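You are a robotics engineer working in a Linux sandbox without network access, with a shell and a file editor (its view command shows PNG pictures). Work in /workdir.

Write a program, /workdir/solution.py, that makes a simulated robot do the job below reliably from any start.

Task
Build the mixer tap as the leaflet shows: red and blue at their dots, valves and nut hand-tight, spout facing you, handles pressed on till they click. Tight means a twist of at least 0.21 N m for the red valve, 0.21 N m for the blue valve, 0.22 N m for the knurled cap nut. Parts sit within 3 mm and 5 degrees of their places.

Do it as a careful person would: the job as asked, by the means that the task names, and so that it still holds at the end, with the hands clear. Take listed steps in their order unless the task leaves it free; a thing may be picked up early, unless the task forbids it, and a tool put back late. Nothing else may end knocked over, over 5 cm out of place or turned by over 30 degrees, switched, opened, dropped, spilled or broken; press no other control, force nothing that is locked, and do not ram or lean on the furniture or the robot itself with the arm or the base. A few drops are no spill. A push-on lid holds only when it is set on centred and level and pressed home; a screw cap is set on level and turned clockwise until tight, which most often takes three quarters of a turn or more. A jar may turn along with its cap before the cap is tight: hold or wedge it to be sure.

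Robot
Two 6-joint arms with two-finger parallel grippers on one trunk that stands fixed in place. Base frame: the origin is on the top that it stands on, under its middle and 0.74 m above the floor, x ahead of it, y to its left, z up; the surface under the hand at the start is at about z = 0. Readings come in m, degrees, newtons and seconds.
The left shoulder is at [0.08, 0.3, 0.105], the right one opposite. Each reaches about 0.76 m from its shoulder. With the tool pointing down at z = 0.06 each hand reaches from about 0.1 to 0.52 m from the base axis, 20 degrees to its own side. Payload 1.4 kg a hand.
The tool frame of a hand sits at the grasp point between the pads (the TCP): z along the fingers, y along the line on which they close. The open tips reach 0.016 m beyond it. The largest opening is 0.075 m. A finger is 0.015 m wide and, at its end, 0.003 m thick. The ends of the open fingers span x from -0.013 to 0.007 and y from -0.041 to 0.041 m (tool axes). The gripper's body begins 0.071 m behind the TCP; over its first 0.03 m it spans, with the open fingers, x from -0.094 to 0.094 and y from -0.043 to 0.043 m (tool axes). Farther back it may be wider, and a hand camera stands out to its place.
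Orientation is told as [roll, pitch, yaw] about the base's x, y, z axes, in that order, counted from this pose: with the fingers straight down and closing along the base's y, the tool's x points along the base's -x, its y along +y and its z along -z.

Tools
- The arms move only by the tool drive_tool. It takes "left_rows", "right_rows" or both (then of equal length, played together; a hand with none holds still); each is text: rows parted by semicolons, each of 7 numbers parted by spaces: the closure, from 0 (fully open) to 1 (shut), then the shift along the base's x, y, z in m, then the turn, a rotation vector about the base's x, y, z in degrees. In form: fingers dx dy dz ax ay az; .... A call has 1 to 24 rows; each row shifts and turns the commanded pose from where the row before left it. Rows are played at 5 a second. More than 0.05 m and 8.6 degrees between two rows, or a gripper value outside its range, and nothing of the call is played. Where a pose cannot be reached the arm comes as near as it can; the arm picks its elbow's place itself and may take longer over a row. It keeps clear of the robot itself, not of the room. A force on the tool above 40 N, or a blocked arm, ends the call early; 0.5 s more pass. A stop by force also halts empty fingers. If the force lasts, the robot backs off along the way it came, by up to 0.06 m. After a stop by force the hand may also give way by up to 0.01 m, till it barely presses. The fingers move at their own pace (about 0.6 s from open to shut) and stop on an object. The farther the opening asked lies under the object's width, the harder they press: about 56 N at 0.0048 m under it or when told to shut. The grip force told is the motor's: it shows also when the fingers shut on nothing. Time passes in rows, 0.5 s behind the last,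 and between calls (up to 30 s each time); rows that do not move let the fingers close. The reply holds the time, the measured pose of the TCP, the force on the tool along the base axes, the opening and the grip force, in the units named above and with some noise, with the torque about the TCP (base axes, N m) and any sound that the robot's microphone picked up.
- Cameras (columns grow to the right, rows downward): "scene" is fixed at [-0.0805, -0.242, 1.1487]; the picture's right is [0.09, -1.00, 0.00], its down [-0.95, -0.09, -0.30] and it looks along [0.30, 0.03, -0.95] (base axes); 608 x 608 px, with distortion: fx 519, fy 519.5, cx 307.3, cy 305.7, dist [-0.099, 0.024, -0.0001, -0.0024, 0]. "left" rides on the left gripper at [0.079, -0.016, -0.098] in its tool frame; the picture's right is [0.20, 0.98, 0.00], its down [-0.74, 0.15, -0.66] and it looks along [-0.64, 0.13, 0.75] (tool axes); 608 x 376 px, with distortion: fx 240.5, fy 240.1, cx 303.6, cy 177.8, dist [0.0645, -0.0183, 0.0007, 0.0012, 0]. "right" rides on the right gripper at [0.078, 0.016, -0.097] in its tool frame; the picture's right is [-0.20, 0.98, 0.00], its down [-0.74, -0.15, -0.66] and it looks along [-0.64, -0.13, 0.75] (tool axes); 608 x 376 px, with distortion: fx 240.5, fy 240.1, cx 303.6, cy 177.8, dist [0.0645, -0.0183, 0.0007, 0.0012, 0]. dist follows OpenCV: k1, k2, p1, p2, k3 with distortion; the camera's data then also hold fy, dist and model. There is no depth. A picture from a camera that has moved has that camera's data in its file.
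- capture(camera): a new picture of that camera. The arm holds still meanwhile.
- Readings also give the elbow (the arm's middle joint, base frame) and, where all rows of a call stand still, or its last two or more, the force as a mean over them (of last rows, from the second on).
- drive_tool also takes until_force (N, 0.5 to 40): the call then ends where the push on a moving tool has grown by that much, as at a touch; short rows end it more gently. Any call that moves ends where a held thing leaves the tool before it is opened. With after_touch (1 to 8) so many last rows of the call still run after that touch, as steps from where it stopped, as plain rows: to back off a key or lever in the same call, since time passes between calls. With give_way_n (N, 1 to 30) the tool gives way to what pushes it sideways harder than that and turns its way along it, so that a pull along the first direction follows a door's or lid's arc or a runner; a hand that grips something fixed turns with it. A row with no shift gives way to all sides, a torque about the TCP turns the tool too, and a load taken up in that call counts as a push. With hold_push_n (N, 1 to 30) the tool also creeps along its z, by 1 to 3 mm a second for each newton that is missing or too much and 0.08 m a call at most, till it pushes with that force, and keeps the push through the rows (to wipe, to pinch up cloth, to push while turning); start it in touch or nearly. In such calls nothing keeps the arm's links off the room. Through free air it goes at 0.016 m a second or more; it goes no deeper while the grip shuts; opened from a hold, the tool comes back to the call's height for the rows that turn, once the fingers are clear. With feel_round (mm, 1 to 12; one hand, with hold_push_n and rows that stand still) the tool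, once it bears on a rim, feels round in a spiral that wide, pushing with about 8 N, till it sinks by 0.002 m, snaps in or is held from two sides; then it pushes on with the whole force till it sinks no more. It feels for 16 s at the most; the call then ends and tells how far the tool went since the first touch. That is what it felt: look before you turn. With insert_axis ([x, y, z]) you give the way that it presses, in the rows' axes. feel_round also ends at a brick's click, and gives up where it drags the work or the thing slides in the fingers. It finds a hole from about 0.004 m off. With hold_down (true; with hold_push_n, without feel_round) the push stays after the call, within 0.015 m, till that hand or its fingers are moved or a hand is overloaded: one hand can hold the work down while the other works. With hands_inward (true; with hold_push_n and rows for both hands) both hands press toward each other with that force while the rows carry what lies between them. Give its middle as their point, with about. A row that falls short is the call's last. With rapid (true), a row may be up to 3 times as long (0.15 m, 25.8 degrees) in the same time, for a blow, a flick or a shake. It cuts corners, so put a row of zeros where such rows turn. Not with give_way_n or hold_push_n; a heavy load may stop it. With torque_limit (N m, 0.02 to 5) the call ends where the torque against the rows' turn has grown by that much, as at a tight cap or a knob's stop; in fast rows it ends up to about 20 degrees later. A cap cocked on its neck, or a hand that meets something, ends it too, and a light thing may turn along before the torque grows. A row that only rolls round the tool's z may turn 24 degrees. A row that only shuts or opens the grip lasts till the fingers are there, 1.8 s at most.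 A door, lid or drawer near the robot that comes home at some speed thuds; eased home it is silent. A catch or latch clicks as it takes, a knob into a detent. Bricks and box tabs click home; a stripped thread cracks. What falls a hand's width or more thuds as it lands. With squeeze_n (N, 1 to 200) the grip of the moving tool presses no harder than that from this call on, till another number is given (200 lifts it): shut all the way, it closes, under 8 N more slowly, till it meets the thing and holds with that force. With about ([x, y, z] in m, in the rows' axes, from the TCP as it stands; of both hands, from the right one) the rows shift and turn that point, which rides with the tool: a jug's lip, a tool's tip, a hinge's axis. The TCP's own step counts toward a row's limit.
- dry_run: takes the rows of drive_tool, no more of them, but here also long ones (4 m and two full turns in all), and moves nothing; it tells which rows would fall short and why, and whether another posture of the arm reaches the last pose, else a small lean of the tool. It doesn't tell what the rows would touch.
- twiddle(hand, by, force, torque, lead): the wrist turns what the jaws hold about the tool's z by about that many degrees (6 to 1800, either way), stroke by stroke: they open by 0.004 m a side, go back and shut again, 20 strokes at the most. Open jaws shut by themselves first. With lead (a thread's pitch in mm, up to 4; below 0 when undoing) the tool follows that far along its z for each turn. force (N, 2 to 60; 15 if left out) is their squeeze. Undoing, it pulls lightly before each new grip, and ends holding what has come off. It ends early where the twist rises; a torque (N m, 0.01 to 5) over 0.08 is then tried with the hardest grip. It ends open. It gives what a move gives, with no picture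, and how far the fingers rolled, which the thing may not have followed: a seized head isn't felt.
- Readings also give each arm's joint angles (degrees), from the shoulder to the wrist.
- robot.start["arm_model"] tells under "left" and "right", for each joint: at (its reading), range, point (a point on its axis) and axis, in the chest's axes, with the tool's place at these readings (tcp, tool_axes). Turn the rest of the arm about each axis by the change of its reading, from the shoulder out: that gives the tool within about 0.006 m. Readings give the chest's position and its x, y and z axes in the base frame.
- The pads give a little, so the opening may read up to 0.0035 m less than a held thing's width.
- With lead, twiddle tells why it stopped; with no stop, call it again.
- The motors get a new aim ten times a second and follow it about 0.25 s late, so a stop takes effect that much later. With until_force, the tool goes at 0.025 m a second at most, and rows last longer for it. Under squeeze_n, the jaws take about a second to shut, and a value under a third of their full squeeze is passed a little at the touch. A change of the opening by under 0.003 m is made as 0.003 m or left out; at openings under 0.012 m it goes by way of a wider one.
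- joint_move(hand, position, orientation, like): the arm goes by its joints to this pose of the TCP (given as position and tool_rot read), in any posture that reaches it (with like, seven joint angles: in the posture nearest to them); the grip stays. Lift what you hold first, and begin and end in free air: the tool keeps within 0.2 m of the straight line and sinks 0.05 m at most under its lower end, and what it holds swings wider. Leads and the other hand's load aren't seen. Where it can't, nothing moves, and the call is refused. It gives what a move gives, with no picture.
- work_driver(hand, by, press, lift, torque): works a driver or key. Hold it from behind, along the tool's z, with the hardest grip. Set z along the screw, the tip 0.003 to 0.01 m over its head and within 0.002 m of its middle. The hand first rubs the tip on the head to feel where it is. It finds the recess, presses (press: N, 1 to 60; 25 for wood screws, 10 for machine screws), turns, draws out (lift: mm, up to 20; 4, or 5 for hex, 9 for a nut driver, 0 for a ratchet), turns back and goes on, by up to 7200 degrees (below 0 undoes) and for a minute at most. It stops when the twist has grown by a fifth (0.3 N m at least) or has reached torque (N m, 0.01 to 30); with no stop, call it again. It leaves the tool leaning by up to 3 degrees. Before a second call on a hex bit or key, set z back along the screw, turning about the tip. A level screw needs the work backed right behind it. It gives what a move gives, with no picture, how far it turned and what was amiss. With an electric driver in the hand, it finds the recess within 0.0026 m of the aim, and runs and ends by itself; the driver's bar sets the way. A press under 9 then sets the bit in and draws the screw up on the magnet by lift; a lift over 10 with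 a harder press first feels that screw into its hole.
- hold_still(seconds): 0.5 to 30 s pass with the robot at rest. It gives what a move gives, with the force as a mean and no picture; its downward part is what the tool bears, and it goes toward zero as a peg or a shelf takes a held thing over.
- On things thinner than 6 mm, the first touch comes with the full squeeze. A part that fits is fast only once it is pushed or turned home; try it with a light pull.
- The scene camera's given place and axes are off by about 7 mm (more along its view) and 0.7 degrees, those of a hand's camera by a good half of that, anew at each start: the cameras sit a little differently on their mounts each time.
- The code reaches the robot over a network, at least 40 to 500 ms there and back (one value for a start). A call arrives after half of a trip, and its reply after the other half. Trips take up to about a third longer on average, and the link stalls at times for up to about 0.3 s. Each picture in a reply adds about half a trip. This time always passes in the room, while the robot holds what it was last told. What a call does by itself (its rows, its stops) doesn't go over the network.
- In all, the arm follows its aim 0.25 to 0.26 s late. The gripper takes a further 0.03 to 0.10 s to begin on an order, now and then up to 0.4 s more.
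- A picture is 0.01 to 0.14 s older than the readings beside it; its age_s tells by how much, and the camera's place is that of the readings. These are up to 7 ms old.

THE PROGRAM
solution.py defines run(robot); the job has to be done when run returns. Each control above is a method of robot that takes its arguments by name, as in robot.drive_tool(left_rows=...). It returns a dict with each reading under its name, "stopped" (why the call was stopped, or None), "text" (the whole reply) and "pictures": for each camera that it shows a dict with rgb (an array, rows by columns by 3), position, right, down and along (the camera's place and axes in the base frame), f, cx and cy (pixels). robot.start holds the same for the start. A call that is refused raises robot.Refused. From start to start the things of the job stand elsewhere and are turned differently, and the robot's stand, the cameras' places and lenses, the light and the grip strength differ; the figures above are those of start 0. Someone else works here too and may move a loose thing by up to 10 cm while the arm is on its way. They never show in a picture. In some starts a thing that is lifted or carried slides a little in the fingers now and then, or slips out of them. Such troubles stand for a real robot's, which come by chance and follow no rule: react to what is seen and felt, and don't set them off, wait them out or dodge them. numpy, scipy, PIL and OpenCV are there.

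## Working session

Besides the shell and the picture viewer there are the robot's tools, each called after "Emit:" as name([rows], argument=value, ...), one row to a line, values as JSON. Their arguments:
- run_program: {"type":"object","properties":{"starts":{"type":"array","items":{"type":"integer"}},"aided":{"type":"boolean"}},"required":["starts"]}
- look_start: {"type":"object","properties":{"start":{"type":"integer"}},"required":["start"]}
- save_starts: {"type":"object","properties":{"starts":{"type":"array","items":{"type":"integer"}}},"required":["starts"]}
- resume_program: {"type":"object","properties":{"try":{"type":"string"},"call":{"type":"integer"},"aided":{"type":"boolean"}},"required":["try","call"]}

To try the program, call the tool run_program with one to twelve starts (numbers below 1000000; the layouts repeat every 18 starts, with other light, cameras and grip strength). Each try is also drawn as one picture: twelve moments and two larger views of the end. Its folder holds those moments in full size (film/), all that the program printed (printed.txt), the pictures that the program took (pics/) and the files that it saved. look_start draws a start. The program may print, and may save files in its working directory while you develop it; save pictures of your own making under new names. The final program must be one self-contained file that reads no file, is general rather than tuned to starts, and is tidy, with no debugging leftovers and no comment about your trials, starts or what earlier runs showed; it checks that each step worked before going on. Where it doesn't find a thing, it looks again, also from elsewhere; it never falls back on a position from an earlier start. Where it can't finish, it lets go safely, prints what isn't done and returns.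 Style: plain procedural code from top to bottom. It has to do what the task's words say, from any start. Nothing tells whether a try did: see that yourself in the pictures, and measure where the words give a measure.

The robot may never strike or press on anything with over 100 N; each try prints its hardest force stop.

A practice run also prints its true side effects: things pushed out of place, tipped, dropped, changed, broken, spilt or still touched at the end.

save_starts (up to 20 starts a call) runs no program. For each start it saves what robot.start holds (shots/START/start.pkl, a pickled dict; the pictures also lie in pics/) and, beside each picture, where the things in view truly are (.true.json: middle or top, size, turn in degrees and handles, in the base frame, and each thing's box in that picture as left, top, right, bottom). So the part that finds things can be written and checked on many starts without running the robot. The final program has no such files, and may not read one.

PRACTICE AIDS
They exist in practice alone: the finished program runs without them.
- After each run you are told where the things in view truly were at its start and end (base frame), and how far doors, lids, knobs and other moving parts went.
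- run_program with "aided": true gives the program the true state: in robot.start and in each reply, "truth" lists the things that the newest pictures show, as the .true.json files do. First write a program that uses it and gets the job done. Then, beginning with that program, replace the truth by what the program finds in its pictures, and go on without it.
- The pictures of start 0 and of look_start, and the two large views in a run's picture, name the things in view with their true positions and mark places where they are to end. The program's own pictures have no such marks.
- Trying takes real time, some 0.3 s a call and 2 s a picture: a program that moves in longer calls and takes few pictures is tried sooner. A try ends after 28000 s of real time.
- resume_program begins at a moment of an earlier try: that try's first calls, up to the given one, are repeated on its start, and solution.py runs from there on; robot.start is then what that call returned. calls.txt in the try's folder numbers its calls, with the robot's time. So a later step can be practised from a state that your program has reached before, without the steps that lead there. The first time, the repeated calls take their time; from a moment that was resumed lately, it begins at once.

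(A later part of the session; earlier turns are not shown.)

```bash
cd /workdir; cat src/a_base.py src/b_move.py
```

```text
"""Builds the mixer tap of the leaflet with the right arm.

Lengths are in mm and angles in degrees. The world frame lies on the table under the
tap's post, with y toward the red dot. A part's frame has its origin at the middle of
its foot and z along its axis. Poses are 4 x 4 matrices.
"""
import itertools
import re

import cv2
import numpy as np
from scipy.spatial.transform import Rotation


class Record:
    """A bundle of named values."""

    def __init__(self, **values):
        self.__dict__.update(values)


class Failed(Exception):
    """A step did not work out."""


S = Record()
UP = np.array([0.0, 0.0, 1.0])


# ---------------------------------------------------------------- geometry

def unit(v):
    return v / np.maximum(np.linalg.norm(v, axis=-1, keepdims=True), 1e-9)


def length(v):
    return np.linalg.norm(v, axis=-1)


def shift(p):
    p = np.asarray(p, float)
    pose = np.zeros(p.shape[:-1] + (4, 4)) + np.eye(4)
    pose[..., :3, 3] = p
    return pose


def spin(axis, angle):
    """Turns about the x (0), y (1) or z (2) axis."""
    angle = np.radians(angle)
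    i, j = (axis + 1) % 3, (axis + 2) % 3
    pose = np.zeros(np.shape(angle) + (4, 4)) + np.eye(4)
    pose[..., i, i] = pose[..., j, j] = np.cos(angle)
    pose[..., j, i] = np.sin(angle)
    pose[..., i, j] = -np.sin(angle)
    return pose


def motion(x):
    """The pose of a rotation vector followed by a shift."""
    x = np.asarray(x, float)
    pose = shift(x[..., 3:])
    pose[..., :3, :3] = Rotation.from_rotvec(x[..., :3], degrees=True).as_matrix()
    return pose


def numbers(pose):
    """The inverse of motion."""
    turn = Rotation.from_matrix(pose[..., :3, :3]).as_rotvec(degrees=True)
    return np.concatenate([turn, pose[..., :3, 3]], axis=-1)


def inverse(pose):
    return np.linalg.inv(pose)


def carry(pose, points):
    return np.asarray(points, float) @ np.swapaxes(pose[..., :3, :3], -1, -2) + (
        pose[..., None, :3, 3] if np.ndim(points) > 1 else pose[..., :3, 3])


def origin(pose):
    return pose[..., :3, 3]


def tilt(pose):
    return np.degrees(np.arccos(np.clip(pose[..., 2, 2], -1, 1)))


def azimuth(v):
    return np.degrees(np.arctan2(v[..., 1], v[..., 0]))


def yaw_of(pose):
    return azimuth(np.array([pose[0, 0] + pose[1, 1], pose[1, 0] - pose[0, 1]]))


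def wrap(angle):
    return (angle + 180) % 360 - 180


def grid(*axes):
    return np.array(list(itertools.product(*axes)), float)


# ---------------------------------------------------------------- the arm's model

DOWN = np.diag([-1.0, 1.0, -1.0, 1.0])
ARM_FOOT = shift([60, -300, 0])
LINKS = np.array([[0, 0, 0], [20, 0, 105], [0, 0, 264], [245, 0, 60], [0, 0, -74], [0, 0, 0]])
AXES = (2, 1, 1, 1, 0, 2)
SENSES = np.array([1, 1, 1, 1, -1, -1])
ZEROS = np.array([0, 0, 90, 90, 90, 0])
WRIST_TO_TOOL = shift([-44, 0, -166.25]) @ DOWN
LIMITS = np.array([[-148, -88, 2, -88, 2, -118], [173, 118, 175, 88, 178, 118]])
CAMERA_MOUNT = motion([-29.49, -36.28, 96.84, 78.7, 16.0, -98.6])

# How far the true arm may differ from its readings: joint offsets, sag per N m,
# the pose of its foot in the world, and the camera on its mount.
ERROR_SPREAD = np.array([0.01, 3, 3, 3, 3, 3, 0, 0.3, 0.4, 0.8, 0.8, 0,
                         0.3, 0.3, 20, 200, 200, 3, 0.3, 0.3, 0.3, 2.5, 2.5, 3.5]) + 1e-4


def joint_frames(q):
    frames, pose = [], np.eye(4)
    for j in range(6):
        pose = pose @ shift(LINKS[j]) @ spin(AXES[j], SENSES[j] * (q[..., j] - ZEROS[j]))
        frames.append(pose)
    return frames


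def forward(q):
    return joint_frames(q)[5] @ WRIST_TO_TOOL


def backward(pose):
    """The joint angles for a pose of the tool over the arm's foot; NaN beyond reach."""
    wrist = pose @ inverse(WRIST_TO_TOOL)
    q1 = azimuth(origin(wrist))
    m = spin(2, -q1) @ wrist
    pitch = np.arctan2(m[..., 0, 2], m[..., 2, 2])
    out = m[..., 0, 3] + 74 * np.sin(pitch) - 20
    up = m[..., 2, 3] + 74 * np.cos(pitch) - 105
    span, upper, fore = np.hypot(out, up), 264, np.hypot(245, 60)
    with np.errstate(invalid="ignore"):
        q2 = np.arctan2(out, up) - np.arccos((span**2 + upper**2 - fore**2) / (2 * span * upper))
    forearm = np.arctan2(out - upper * np.sin(q2), up - upper * np.cos(q2)) - np.arctan2(245, 60)
    angles = [np.radians(q1), q2, forearm - q2, pitch - forearm,
              np.arcsin(np.clip(m[..., 1, 2], -1, 1)), -np.arctan2(m[..., 1, 0], m[..., 1, 1])]
    return np.degrees(np.stack(angles, axis=-1)) + ZEROS


def weight_torques(q):
    frames = joint_frames(q)
    masses = ((3, 12.0, origin(frames[2])), (4, 7.0, origin(frames[3])),
              (6, 11.0, carry(frames[5], [0, 0, -40])))
    torques = [sum(weight * np.sum(np.cross(at - origin(frames[j]), -UP) * frames[j][..., :3, AXES[j]], -1)
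                   for last, weight, at in masses if j < last) for j in range(6)]
    return np.stack(torques, axis=-1) * SENSES / 1000


def arm_foot(errors):
    return shift(S.foot_guess) @ motion(errors[12:18])


def true_tool(q, errors=None):
    """Where the tool is in the world when the joints read q."""
    errors = S.errors if errors is None else errors
    return arm_foot(errors) @ forward(q + errors[:6] + errors[6:12] * weight_torques(q))


def true_mount(errors):
    return CAMERA_MOUNT @ motion(errors[18:])


def joints_for(pose):
    """What the joints must read for the tool to be at this pose in the world."""
    q = backward(inverse(arm_foot(S.errors)) @ pose) - S.errors[:6]
    return q - S.errors[6:12] * weight_torques(q - S.errors[6:12] * weight_torques(q))


def joint_margin(q):
    return np.nan_to_num(np.minimum(q - LIMITS[0], LIMITS[1] - q).min(-1), nan=-99)


def attitude(heading, lean):
    """Fingers down, closing level, and leaning toward the heading."""
    return spin(2, heading) @ spin(1, -np.asarray(lean, float)) @ DOWN


def bearing(point):
    return azimuth(point - origin(arm_foot(S.errors)))


# ---------------------------------------------------------------- room to move

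FINGER_TIP = 15.0
FINGER_BACK = [[5.5, 0.1, 14.6], [6.3, 2.5, 14.7], [6.3, 7.5, -12.6], [6.3, 13.9, -28.2], [6.3, 22.6, -48.9],
               [6.3, 26, -56], [6.3, 27, -75]]
FINGER_PAD = [[5.5, 0.1, 14.6], [-4.5, 0, 14.5], [-17.4, 0.1, 0.4], [-32.1, 1.1, -15.7], [-46.8, 2.1, -32.2],
              [-80, 2, -70]]
FINGER_BALLS = np.array(
    [[x, out, z, r] for z, out, r, xs in (
        (13.5, 1.5, 2, (-4, 0, 4)), (8, 2, 2.5, (-9, -2, 4)), (1, 2.5, 3, (-14, -5, 4)),
        (-9, 3.5, 4.5, (-21, -9, 3)), (-23, 6, 7, (-31, -16, 0)), (-41, 10, 11, (-46, -25, -4)),
        (-60, 12, 14, (-74, -50, -27, -6))) for x in xs])
HAND_BALLS = np.array(
    [[x, y, -88, 20] for x in (-76, -44, -10) for y in (-28, 0, 28)]
    + [[-44, 0, -125, 34], [-44, 0, -166, 46], [20, 12, -110, 8], [50, 16, -110, 8], [84, 16, -107, 20]])
ARM_BALLS = np.array([[0, 0, 0, 55], [60, 0, 60, 50], [150, 0, 60, 45], [245, 0, 60, 50]])
WRIST_BALLS = np.array([[62, 0, -74, 40], [40, 0, -10, 42]])
HIGH_POSTURES = backward(shift([[280, 0, 270], [195, 0, 235], [400, 0, 250]]) @ attitude(0, [35, 24, 42]))


def block(centre, half, top, rounding=0.0, yaw=0.0):
    """An upright obstacle with a rounded rectangle for its footprint."""
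    return [centre[0], centre[1], np.cos(np.radians(yaw)), np.sin(np.radians(yaw)),
            half[0] - rounding, half[1] - rounding, rounding, top]


def pillar(centre, radius, top):
    return block(centre, (radius, radius), top, radius)


def distances(points, blocks):
    """The distance from each point to each obstacle."""
    cx, cy, cos, sin, hx, hy, rounding, top = np.array(blocks, np.float32).T
    points = points.astype(np.float32)
    x, y = points[..., 0, None] - cx, points[..., 1, None] - cy
    a, b = abs(x * cos + y * sin) - hx, abs(y * cos - x * sin) - hy
    side = np.hypot(np.maximum(a, 0), np.maximum(b, 0)) + np.minimum(np.maximum(a, b), 0) - rounding
    above = points[..., 2, None] - top
    return np.hypot(np.maximum(side, 0), np.maximum(above, 0)) + np.minimum(np.maximum(side, above), 0)


def hand_balls(opening):
    fingers = [FINGER_BALLS * [1, side, 1, 1] + [0, side * opening / 2, 0, 0] for side in (1, -1)]
    return np.concatenate(fingers + [HAND_BALLS])


def clearances(poses, balls, blocks):
    """The room between each obstacle and the balls, carried by each pose."""
    poses = np.reshape(poses, (-1, 4, 4))
    pieces = [(distances(carry(poses[i:i + 50], balls[:, :3]), blocks) - balls[:, 3:]).min(1)
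              for i in range(0, len(poses), 50)]
    return np.concatenate(pieces + [np.zeros((0, len(blocks)))])


def arm_room(q, balls, blocks):
    """The room between each obstacle and the arm or the hand's balls, at each set of joint angles."""
    forearm, wrist = arm_foot(S.errors) @ np.array(joint_frames(q + S.errors[:6])[2:4])
    return np.min([clearances(true_tool(q), balls, blocks), clearances(forearm, ARM_BALLS, blocks),
                   clearances(wrist, WRIST_BALLS, blocks)], axis=0)


# ---------------------------------------------------------------- moving

def take_reading(reply):
    S.reading = reply
    pose = shift(np.array(reply["right_position"]) * 1000)
    pose[:3, :3] = Rotation.from_euler("xyz", reply["right_tool_rot"], degrees=True).as_matrix()
    told = np.delete(reply["right_joint angles"], 2)
    finer = backward(inverse(ARM_FOOT) @ pose @ DOWN)
    S.q = finer if np.all(abs(finer - told) < 1) else told
    S.opening = reply["right_opening"] * 1000


def tool():
    return true_tool(S.q)


def row_texts(path, closure):
    poses = forward(np.array(path))
    turns = numbers(poses[1:] @ inverse(poses[:-1]))[:, :3]
    steps = np.diff(origin(poses), axis=0) / 1000
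    return ["%.4f %.6f %.6f %.6f %.4f %.4f %.4f" % (closure, *step, *turn) for step, turn in zip(steps, turns)]


def drive(rows, **options):
    """Plays rows and tells whether they went to their end."""
    for i in range(0, len(rows), 24):
        try:
            take_reading(S.robot.drive_tool(right_rows=";".join(rows[i:i + 24]), **options))
        except S.robot.Refused as refusal:
            raise Failed("a move was refused: %s" % refusal)
        if S.reading["stopped"] or "out of reach" in S.reading["text"]:
            note("stopped", S.reading["stopped"], [l for l in S.reading["text"].split("\n") if "reach" in l])  #D
            return False
    return True


def play(path, **options):
    """Shifts the arm's aim along a path of joint angles."""
    return drive(row_texts(path, S.closure), **options)


def joint_line(a, b, step=28.0):
    ends = forward(np.array([a, b]))
    turn = length(numbers(ends[1] @ inverse(ends[0]))[:3])
    count = int(max(length(origin(ends[1]) - origin(ends[0])) / step, turn / 6.5, abs(b - a).max() / 6.5)) + 1
    while True:
        path = a + (b - a) * np.linspace(0, 1, count + 1)[:, None]
        poses = forward(path)
        turns = length(numbers(poses[1:] @ inverse(poses[:-1]))[:, :3])
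        if turns.max() < 8 and length(np.diff(origin(poses), axis=0)).max() < 1.5 * step:
            return path
        count += 1


def route(start, goal, balls, blocks, margin=18.0):
    """A path of joint angles that rises just as far as it must to keep clear of things."""
    best, best_room = None, -np.inf
    shares = sorted(itertools.product((0, 0.2, 0.45, 1), repeat=2), key=sum)
    for unroll, high, (a, b) in itertools.product((0, 1), HIGH_POSTURES, shares):
        corners = [start] + [q + share * (high - q) * [0, 1, 1, 1, 1, unroll]
                             for q, share in ((start, a), (goal, b)) if share] + [goal]
        fine = np.concatenate([joint_line(p, q, 12) for p, q in zip(corners, corners[1:])])
        room = arm_room(fine, balls, blocks)
        way = np.r_[0, np.cumsum(length(np.diff(origin(forward(fine)), axis=0)))][:, None]
        need = np.minimum(margin, np.minimum(room[0] + 0.2 * way, room[-1] + 0.2 * (way[-1] - way)) - 3)
        if (room - need).min() > best_room:
            best, best_room = corners, (room - need).min()
        if best_room >= 0:
            break
    if best_room < -margin / 2:
        raise Failed("no clear way for the arm")
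    return np.concatenate([joint_line(p, q) for p, q in zip(best, best[1:])])


def travel(goal):
    """Goes through free air to these joint angles."""
    for _ in range(2):
        path = route(S.q, goal, moving_balls(), obstacles() + [HEADROOM])
        went = play(np.r_[path, path[-1:]])
        check_hold()
        if went:
            return
    raise Failed("the arm was stopped on its way")


def try_travel(goal):
    try:
        travel(goal)
    except Failed:
        return False
    return True


def reachable(poses):
    """Asks the robot whether the arm can take these poses, one after the other, without meeting its body."""
    q = joints_for(np.array(poses))
    highs = [np.r_[end[0], HIGH_POSTURES[0][1:]] for end in (S.q, q[0])]
    path = np.r_[np.linspace(S.q, highs[0], 4), np.linspace(*highs, 7)[1:], np.linspace(highs[1], q[0], 5)[1:], q[1:]]
    try:
        text = S.robot.dry_run(right_rows=";".join(row_texts(path, 0.3)))["text"]
    except S.robot.Refused:
        return True
    short = re.search(r"fall short: row ([\d, ]+)", text)
    note("dry run", text[:150]) if short else 0  #D
    return not short or int(re.findall(r"\d+", short[1])[-1]) < len(path) - len(q)


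def glide(pose, step=12.0, **options):
    """Goes straight to a pose from where the tool has got to."""
    start = tool()
    way = np.r_[numbers(pose @ inverse(start))[:3], origin(pose) - origin(start)]
    count = int(max(length(way[3:]) / step, length(way[:3]) / 6)) + 1
    moves = np.linspace(0, 1, count + 1)[:, None] * way
    path = joints_for(shift(origin(start)) @ motion(moves) @ shift(-origin(start)) @ start)
    if np.isnan(path).any():
        raise Failed("a pose is out of reach")
    return play(path, **options)


def lifted(pose, height):
    return shift(height * UP) @ pose


def raised(pose, height):
    """A pose of the tool so much higher, leaning outward where the arm can't reach it otherwise."""
    pivot = shift(origin(pose)) @ spin(2, bearing(origin(pose)))
    poses = lifted(pivot @ spin(1, -np.arange(0, 31, 3)) @ inverse(pivot) @ pose, height)
    return poses[np.argmax(np.minimum(joint_margin(joints_for(poses)), 3))]


def withdraw(height):
    goal = raised(tool(), height)
    for _ in range(2):
        if goal[2, 3] - tool()[2, 3] > 8:
            glide(goal, 10)


def nudge(way, step=12.0, **options):
    """Shifts the arm's aim, whether the tool can follow or not."""
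    count = int(length(np.array(way, float)) / step) + 1
    row = "%.4f %.6f %.6f %.6f 0 0 0" % (S.closure, *(arm_foot(S.errors)[:3, :3].T @ way / count / 1000))
    return drive([row] * count, **options)


def set_opening(opening, **options):
    S.closure = float(np.clip(1 - opening / 75, 0, 1))
    play([S.q, S.q], **options)


def look():
    picture = S.robot.capture(camera="right")["pictures"]["right"]
    view = make_view(picture, S.q, S.opening)
    view.call = S.robot.count  #D
    return view
```

```bash
cd /workdir; cat src/c_see.py src/d_shapes.py
```

```text
# ---------------------------------------------------------------- pictures

def make_view(picture, q, opening):
    rgb = np.ascontiguousarray(picture["rgb"], np.uint8)
    lens = np.array([[picture["f"], 0, picture["cx"]], [0, picture["fy"], picture["cy"]], [0, 0, 1]])
    view = Record(rgb=rgb, lens=lens, dist=np.array(picture["dist"], float), q=q, opening=opening,
                  image=cv2.GaussianBlur((rgb / np.float32(255)) ** 0.75 * 255, (0, 0), 0.5), edges=None)
    pose_view(view)
    return view


def pose_view(view):
    view.tool = true_tool(view.q)
    view.eye = view.tool @ true_mount(S.errors)
    view.free = finger_mask(view)


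def pixels(view, local):
    """Where points, given in the camera's frame, show in the picture; far outside if behind it."""
    depth = np.maximum(local[..., 2], 1.0)
    x, y = local[..., 0] / depth, local[..., 1] / depth
    r2 = np.minimum(x * x + y * y, 3.0)
    k1, k2, p1, p2 = view.dist[:4]
    gain = 1 + k1 * r2 + k2 * r2 * r2
    u = x * gain + 2 * p1 * x * y + p2 * (r2 + 2 * x * x)
    v = y * gain + p1 * (r2 + 2 * y * y) + 2 * p2 * x * y
    return np.stack([u, v], -1) * np.diag(view.lens)[:2] + view.lens[:2, 2]


def project(view, points):
    return pixels(view, carry(inverse(view.eye), points))


def rays(view, uv):
    flat = cv2.undistortPoints(np.asarray(uv, float).reshape(-1, 1, 2), view.lens, view.dist).reshape(-1, 2)
    return unit(np.c_[flat, np.ones(len(flat))] @ view.eye[:3, :3].T)


def on_level(view, uv, height):
    ray = rays(view, uv)
    return origin(view.eye) + ray * ((height - view.eye[2, 3]) / np.minimum(ray[:, 2:], -1e-3))


def sample(image, uv, how=cv2.INTER_LINEAR):
    flat = np.asarray(uv, np.float32).reshape(-1, 2)
    padded = np.resize(flat, (len(flat) // 1024 + 1, 1024, 2))
    values = cv2.remap(image, padded, None, how).reshape((-1,) + image.shape[2:])
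    return values[:len(flat)].reshape(uv.shape[:-1] + image.shape[2:])


def is_free(view, uv):
    return sample(view.free, uv, cv2.INTER_NEAREST) > 0


def finger_points(opening, side, points):
    return np.array(points, float) * [1, side, 1] + [0, side * opening / 2, 0]


def finger_mask(view):
    """Marks the part of the picture that the gripper leaves free."""
    free = np.zeros(view.rgb.shape[:2], np.uint8)
    free[3:262, 3:-3] = 1
    camera = inverse(view.eye) @ view.tool
    for side in (1, -1):
        back = finger_points(view.opening, side, FINGER_BACK)
        pad = finger_points(view.opening, side, FINGER_PAD)
        outline = pixels(view, carry(camera, np.r_[back[::-1], pad])).round().astype(np.int32)
        cv2.fillPoly(free, [outline], 0)
        cv2.polylines(free, [outline], True, 0, 5)
    return free


# ---------------------------------------------------------------- outlines of things

def rim(radius, height, centre=(0, 0), start=0, end=360):
    count = int(np.clip(radius * (end - start) / 130, 4 + (end - start) / 40, 48))
    angle = np.radians(start + (np.arange(count) + 0.5) * (end - start) / count)
    cos, sin = np.cos(angle), np.sin(angle)
    return np.c_[centre[0] + radius * cos, centre[1] + radius * sin, height + 0 * cos, -sin, cos, 0 * cos]


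def line(*corners, step=4.0):
    pieces = []
    for a, b in zip(np.array(corners[:-1], float), np.array(corners[1:], float)):
        count = max(int(length(b - a) / step), 1)
        share = (np.arange(count)[:, None] + 0.5) / count
        pieces.append(np.c_[a + share * (b - a), np.tile(unit(b - a), (count, 1))])
    return np.concatenate(pieces)


def bar(a, b, radius, bore=0.0):
    return [*a, *b, radius, bore]


def rod(radius, low, high, centre=(0, 0), bore=0.0):
    return bar((*centre, low), (*centre, high), radius, bore)


def shape(edges, rods=(), solids=(), soft=()):
    """Sharp edges, cylinders whose sides show, and cylinders that only hide what is behind them.

    Soft edges show only where they stand against the background.
    """
    sides = [np.c_[piece, np.full(len(piece), way * r[6])] for r in rods for way in (1, -1)
             for piece in [line(r[:3], r[3:6], step=2.5)]]
    edges = [np.c_[edge, np.full(len(edge), flag)] for flag, group in enumerate((edges, soft)) for edge in group]
    return Record(edges=np.concatenate(edges), sides=np.concatenate(sides + [np.zeros((0, 7))]),
                  solids=np.array(list(rods) + list(solids), float).reshape(-1, 8))


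def moved_lines(lines, pose):
    return np.c_[carry(pose, lines[:, :3]), lines[:, 3:6] @ pose[:3, :3].T, lines[:, 6:]]


def moved_solids(solids, pose):
    return np.c_[carry(pose, solids[:, :3]), carry(pose, solids[:, 3:6]), solids[:, 6:]]


def hidden(points, eye, solids, skin=0.3):
    """Which points lie behind one of the cylinders, as seen from the eye."""
    axis = unit(solids[:, 3:6] - solids[:, :3])
    height = length(solids[:, 3:6] - solids[:, :3])
    start = points[:, None] - solids[:, :3]
    way = (eye - points)[:, None]
    start_z, way_z = (start * axis).sum(2), (way * axis).sum(2) + 1e-9
    a = (way * way).sum(2) - way_z**2 + 1e-9
    b = (start * way).sum(2) - start_z * way_z
    c = (start * start).sum(2) - start_z**2
    square = b * b - a * (c - (solids[:, 6] - skin) ** 2)
    root = np.sqrt(np.maximum(square, 0))
    low, high = (skin - start_z) / way_z, (height - skin - start_z) / way_z
    enter = np.maximum(np.maximum((-b - root) / a, np.minimum(low, high)), 0)
    leave = np.minimum(np.minimum((-b + root) / a, np.maximum(low, high)), 1)
    widest = np.maximum((a * enter + 2 * b) * enter, (a * leave + 2 * b) * leave) + c
    return ((square > 0) & (leave > enter) & (widest >= (solids[:, 7] + skin) ** 2 * (solids[:, 7] > 0))).any(1)


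def outline(form, eye):
    """The points and directions of a shape's edges that face an eye given in the shape's frame."""
    middle, axis, radius = form.sides[:, :3], form.sides[:, 3:6], form.sides[:, 6:]
    toward = eye - middle
    toward -= axis * (toward * axis).sum(1, keepdims=True)
    near = np.minimum(abs(radius) / length(toward)[:, None], 0.99)
    side = abs(radius) * near * unit(toward) + radius * np.sqrt(1 - near**2) * np.cross(axis, unit(toward))
    points, ways = np.r_[form.edges[:, :3], middle + side], np.r_[form.edges[:, 3:6], axis]
    shown = ~hidden(points, eye, form.solids)
    soft = np.flatnonzero(form.edges[:, 6])
    shown[soft] &= ~hidden(points[soft], 2 * points[soft] - eye, form.solids)
    return points[shown], ways[shown]


def seen_outline(view, form, pose, screens):
    """The same in the world, without what the fingers or the screening cylinders hide."""
    points, ways = outline(form, origin(inverse(pose) @ view.eye))
    points, ways = carry(pose, points), ways @ pose[:3, :3].T
    shown = is_free(view, project(view, points))
    if screens is not None and len(screens):
        shown[shown] = ~hidden(points[shown], origin(view.eye), screens)
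    return points[shown], ways[shown]


def normals(view, points, ways):
    uv = project(view, points)
    along = unit(project(view, points + 0.1 * ways) - uv)
    return uv, along[..., ::-1] * [1, -1]


def edge_map(view):
    """Strength and doubled direction of the picture's edges, sharp and blurred."""
    if view.edges is None:
        gx, gy = (cv2.Sobel(view.image, cv2.CV_32F, *d, scale=1 / 8) for d in ((1, 0), (0, 1)))
        xx, yy, xy = (gx * gx).sum(2), (gy * gy).sum(2), (gx * gy).sum(2)
        field = np.dstack([xx - yy, 2 * xy]) / (xx + yy + 90)[..., None] * view.free[..., None]
        view.edges = field.astype(np.float32)
    return view.edges


def edge_scores(view, points, ways):
    """How well each point of an outline lies on an edge, from -1 to 1."""
    uv, n = normals(view, points, ways)
    field = sample(edge_map(view), uv)
    return field[..., 0] * (n[..., 0] ** 2 - n[..., 1] ** 2) + field[..., 1] * 2 * n[..., 0] * n[..., 1]


def best_pose(view, form, poses, screens=None):
    """The best of some poses that lie near one another, and its score."""
    middle = poses[len(poses) // 2]
    points, ways = seen_outline(view, form, middle, screens)
    if len(points) < 8:
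        return middle, 0.0
    stride = len(points) // 150 + 1
    moves = poses @ inverse(middle)
    ways = ways[::stride] @ np.swapaxes(moves[:, :3, :3], 1, 2)
    scores = edge_scores(view, carry(moves, points[::stride]), ways).mean(1)
    return poses[scores.argmax()], scores.max()


def nearest_edges(view, uv, normal, reach):
    """The distance along each normal to the picture's edge, and that edge's weight."""
    steps = np.arange(-reach - 0.5, reach + 0.51, 0.25)
    profile = sample(view.image, uv[:, None] + steps[:, None] * normal[:, None], cv2.INTER_CUBIC)
    slope, steps = length(profile[:, 4:] - profile[:, :-4]), steps[2:-2]
    best = (slope * np.exp(-0.5 * (steps / reach) ** 2)).argmax(1)
    strength = slope[np.arange(len(best)), best]
    found = (best > 0) & (best < len(steps) - 1) & (strength > 7)
    return steps[best], found * np.minimum(strength / 22, 1)


def fit(views, form, pose, spread, pivot=None, screens=None, prior=None, reaches=(4, 3, 2.5, 2, 1.5, 1.5)):
    """Moves a pose until the shape's outline lies on the edges in the pictures.

    spread tells how far it may turn about and shift along the pivot's axes from the prior pose.
    """
    prior = pose if prior is None else prior
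    pivot = shift(origin(prior)) if pivot is None else pivot
    x = numbers(inverse(pivot) @ pose @ inverse(prior) @ pivot)
    stiffness = np.diag(1 / np.array(spread, float) ** 2)
    for reach in reaches:
        information, pull, matched, count = np.zeros((6, 6)), -stiffness @ x, 0.0, 0
        nudges = pivot @ motion(x + 0.01 * np.eye(6)) @ inverse(pivot @ motion(x))
        for view in views:
            points, ways = seen_outline(view, form, pose, screens)
            if len(points) < 4:
                continue
            uv, normal = normals(view, points, ways)
            gap, weight = nearest_edges(view, uv, normal, reach)
            slopes = ((project(view, carry(nudges, points)) - uv) * normal).sum(2) / 0.01
            matched += np.sum(weight * (abs(gap) < 0.8))
            count += len(points)
            weight = weight / (1 + (3 * gap / reach) ** 2) / 0.6
            information += (slopes * weight) @ slopes.T
            pull += slopes @ (weight * gap)
        x = x + np.linalg.solve(information + stiffness, pull)
        pose = pivot @ motion(x) @ inverse(pivot) @ prior
    return Record(pose=pose, x=x, information=information, match=matched / max(count, 1), count=count)


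# ---------------------------------------------------------------- the things of the job

PLATE_TOP, SOCKET_TOP, BOSS_TOP, POST_TOP, STUD_TOP = 62.2, 81.4, 85.0, 117.0, 130.0
SOCKETS = {"red": (0.0, 76.0), "blue": (0.0, -76.0)}
DOTS = np.array([[-11, 38.1, PLATE_TOP], [-11, -38.1, PLATE_TOP]])
TAP = shape(
    [rim(r, z, at) for at in SOCKETS.values() for r, z in ((16, SOCKET_TOP), (9.3, BOSS_TOP))]
    + [rim(6.8, PLATE_TOP, dot) for dot in DOTS] + [rim(10.9, POST_TOP), rim(4.9, STUD_TOP)]
    + [line((x, -79, PLATE_TOP), (x, 92, PLATE_TOP)) for x in (-27, 27)]
    + [rim(27, PLATE_TOP, (0, -79), 180, 360), line((-13, 106, PLATE_TOP), (13, 106, PLATE_TOP)),
       rim(14, PLATE_TOP, (13, 92), 0, 90), rim(14, PLATE_TOP, (-13, 92), 90, 180)],
    [rod(16, 65, SOCKET_TOP, at) for at in SOCKETS.values()] + [rod(10.9, 65, POST_TOP), rod(4.9, POST_TOP, STUD_TOP)],
    [rod(10.8, 62, BOSS_TOP, at) for at in SOCKETS.values()])
TAP_SOLIDS = np.r_[TAP.solids, [rod(27, 40, PLATE_TOP, (0, y)) for y in np.linspace(-79, 79, 7)],
                   [bar((x, -120, z), (x, 120, z), r) for x, z, r in ((0, 25, 30), (-36, 38, 9), (36, 38, 9))],
                   [bar((-45, y, z), (45, y, z), 10) for y in (-111, 111) for z in (10, 24, 37)]]
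ROOM = [block((0, 0), (45, 120), 46), block((0, 0), (12, 140), 4), block((0, 0), (27, 106), PLATE_TOP, 14),
        pillar((0, 0), 11, POST_TOP), pillar((0, 0), 5, STUD_TOP),
        *[pillar(at, 16, BOSS_TOP) for at in SOCKETS.values()],
        block((0, -850), (2000, 500), 900),
        block((0, 864), (2000, 500), 55), block((0, 900), (2000, 500), 120)]
HEADROOM = block((0, 0), (2000, 2000), 45)  # kept on the way, for things that may have been moved


def flat_ring(outer, inner, low, high, shaded=True):
    """A ring with eased edges. Where it is shaded, the upper edge of its hole shows all round."""
    rims = [rim(inner, high), rim(outer, high), rim(outer, low), rim(inner + 0.5, low)]
    return shape(rims[:shaded], solids=[rod(outer, low, high, bore=inner)], soft=rims[shaded:])


def kind(name, form, height, grips=(), paint=(), squeeze=200, colour=None, symmetry=0, falls=()):
    """A kind of thing.

    A grip is a level on its axis, its width there and how far the tips may reach past it.
    A fall is the tilt and the roll at which a part of chrome comes to lie when it topples.
    """
    top = form.edges[0, 2]
    return Record(name=name, form=form, height=height, grips=grips, squeeze=squeeze, falls=falls,
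                  paint=[(shade, points[:, :3]) for shade, points in paint], colour=colour, symmetry=symmetry,
                  middle=np.array([0, 0, height / 2]), least=0.45 if height < 6 else 0.3, top=top,
                  supports=(0, 8 if name == "spout" else 10),
                  radii=np.unique(length(form.edges[abs(form.edges[:, 2] - top) < 0.5, :2]).round(1)))


SPOKES = [bar((a * x, a * y, 21), (b * x, b * y, 21), radius)
          for a, b, radius in ((10, 19, 2.3), (21.5, 24.5, 4.1)) for x, y in ((1, 0), (0, 1), (-1, 0), (0, -1))]
KNOB_ENDS = [moved_lines(rim(3.6, 24.5), shift(21 * UP) @ spin(2, yaw) @ spin(1, 90)) for yaw in (0, 90, 180, 270)]
TUBE_PATH = [(17, 19.4), (40, 27.7), (82, 60.5), (103, 63), (117, 53), (117, 30)]
TUBE = [bar((a[0], 0, a[1]), (b[0], 0, b[1]), 7.4) for a, b in zip(TUBE_PATH, TUBE_PATH[1:])]
VALVE = shape([rim(8.55, 0.4), rim(14.9, 16.2), rim(14.9, 33.1), rim(6.95, 38.3), rim(3.9, 61.2)],
              [rod(8.6, 0.4, 16.2), rod(15.1, 16.2, 33.1), rod(6.95, 33.1, 38.3), rod(3.9, 38.3, 61.2)])
SHROUD = shape([rim(7.7, 46.4), rim(22, 0), rim(22, 42.5)], [rod(22, 0, 42.5)], [rod(20.3, 40, 46.2)], [rim(20.3, 46.2)])
SPOUT = shape([rim(17.5, 48.7), rim(11.5, 48.7), rim(17.5, 0)], [rod(17.5, 0, 48.2)] + TUBE)
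NUT = shape([rim(15.8, 18.9), rim(17.5, 0)], [rod(17.5, 0, 14.7)], [rod(15.8, 14, 18.9), rod(6, 18, 22)])
HANDLE = shape([rim(8.5, 29.1), rim(10.3, 26.6), rim(10.5, 0.2)] + KNOB_ENDS, [rod(10.55, 0.2, 16)] + SPOKES,
               [rod(9, 15, 25), rod(10.3, 24, 26.6), rod(8.5, 24, 29.1)])
KINDS = {k.name: k for k in [
    *[kind(colour + " valve", VALVE, 62, [(26, 30, 5), (8, 17, 5), (50, 7.5, 4)],
           [(colour, rim(10, 25)), ("brass", line((0, 0, 46), (0, 0, 60), step=2))], colour=colour) for colour in SOCKETS],
    kind("large ring", flat_ring(19, 11.5, 0.25, 3.75), 4, [(2, 37.5, 4), (2, 37.5, 0)], [("white", rim(15, 4))], 12),
    kind("small ring", flat_ring(11.05, 4.55, 0.25, 3.75), 4, [(2, 21.5, 5.5), (2, 21.5, 0)], [("white", rim(8, 4))], 12),
    kind("washer", flat_ring(16.8, 12.25, 0.45, 4.55, False), 5, [(2.5, 34, 3.5), (2.5, 34, 0)], [("black", rim(14, 5))], 5),
    kind("spout", SPOUT, 48.7, [(34, 35.5, 12), (39, 35.5, 7)], [("plain", rim(14.5, 48.7))], symmetry=1,
         falls=[(90, 84), (90, -84)]),
    *[kind(colour + " handle", HANDLE, 28, [(21, 50, 6), (7, 21, 4)], [(colour, rim(5, 29))], colour=colour, symmetry=4,
           falls=[(65, 45), (180, 0)]) for colour in SOCKETS],
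    kind("shroud", SHROUD, 46.4, [(30, 44, 9)], [("plain", rim(14, 46))], falls=[(90, 0), (180, 0)]),
    kind("nut", NUT, 22, [(10, 35, 5.5)], [("plain", np.r_[rim(4, 21.5), rim(11, 20.5)])],
         falls=[(90, 0), (172, 0)])]}

PEG_SEAT = 18.0
PEGS = [(x, y, r) for x, r in ((-100, 15), (-33, 13.5), (35, 9), (100, 15)) for y in (-32, 32)]
TRAY = kind("tray", shape([line((-135, -62.5, 10), (135, -62.5, 10), (135, 62.5, 10), (-135, 62.5, 10),
                                (-135, -62.5, 10), step=8)], solids=[rod(r, 10, 21.5, (x, y)) for x, y, r in PEGS]), 10)
REST = kind("rest", shape([line((-100, -35, 8), (100, -35, 8), (100, 35, 8), (-100, 35, 8), (-100, -35, 8), step=8)],
                          solids=[rod(12, 8, 43, (64, 0))]), 8)
SLABS = {"tray": (135, 62.5), "rest": (100, 35)}


def thing(sort, pose, fitted=None, score=1.0):
    """A thing at a pose; fitted names the step that has put it on the tap, score tells how well it showed."""
    return Record(kind=sort, pose=pose, fitted=fitted, score=score)


def leaflet_blocks(foot, half_width):
    """The leaflet, which leans back from its foot, as a flight of steps."""
    return [block(carry(foot, [300, 0, 0]), (312 - 0.57 * low, half_width), low + 30, 0, azimuth(foot[:3, 0]))
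            for low in range(0, 280, 30)]


def blocks_of(item):
    """A thing as obstacles."""
    blocks = []
    for solid in moved_solids(item.kind.form.solids, item.pose):
        a, b, radius = solid[:3], solid[3:6], solid[6]
        level = length(unit(b - a)[:2])
        half = length((b - a)[:2]) / 2 + radius * np.sqrt(max(1 - level**2, 0))
        blocks.append(block((a + b) / 2, (half, radius), max(a[2], b[2]) + radius * level,
                            min(half, radius) * (level < 0.7), azimuth(b - a)))
    if item.kind.name in SLABS:
        blocks.append(block(origin(item.pose), SLABS[item.kind.name], item.kind.height, 0, azimuth(item.pose[:3, 0])))
    return blocks


def balls_of(sort):
    """Balls along the rims of a thing's cylinders."""
    balls = []
    for solid in sort.form.solids:
        a, b, radius = solid[:3], solid[3:6], solid[6]
        across = np.linalg.svd((b - a)[None])[2][1:]
        size = min(radius, length(b - a) / 2, 5)
        circle = rim(radius - size, 0)[::2, :2] @ across if radius > 8 else np.zeros((1, 3))
        for middle in (a + size * unit(b - a), b - size * unit(b - a)):
            balls.append(np.c_[middle + circle, np.full(len(circle), size if radius > 8 else radius)])
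    return np.concatenate(balls)


def laid(sort, slope, roll):
    """The pose of a part on the table over the origin, tilted by the slope and rolled about its axis."""
    balls = balls_of(sort)
    pose = spin(1, slope) @ spin(2, roll) @ shift(-(balls[:, :3].max(0) + balls[:, :3].min(0)) / 2)
    return lifted(pose, (balls[:, 3] - carry(pose, balls[:, :3])[:, 2]).max())


def known(name):
    return [item for item in S.things if item.kind.name == name and not item.fitted]


def moving_balls():
    balls = hand_balls(S.opening)
    if S.held:
        load = balls_of(S.held.kind)
        balls = np.r_[balls, np.c_[carry(S.hold, load[:, :3]), load[:, 3]]]
    return balls


def obstacles(without=None):
    base = origin(arm_foot(S.errors)) - origin(ARM_FOOT)
    blocks = [block((0, 0), (2000, 2000), S.unknown), pillar(base, 45, 900), pillar(origin(arm_foot(S.errors)), 55, 90)]
    others = [item for item in S.things if item not in (without, S.held)]
    return blocks + ROOM + S.leaflet + S.clutter + [b for item in others for b in blocks_of(item)]


def screens(without=None):
    """The cylinders that may hide something from the camera."""
    return np.concatenate([TAP_SOLIDS] + [moved_solids(item.kind.form.solids, item.pose)
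                                          for item in S.things if item is not without])
```

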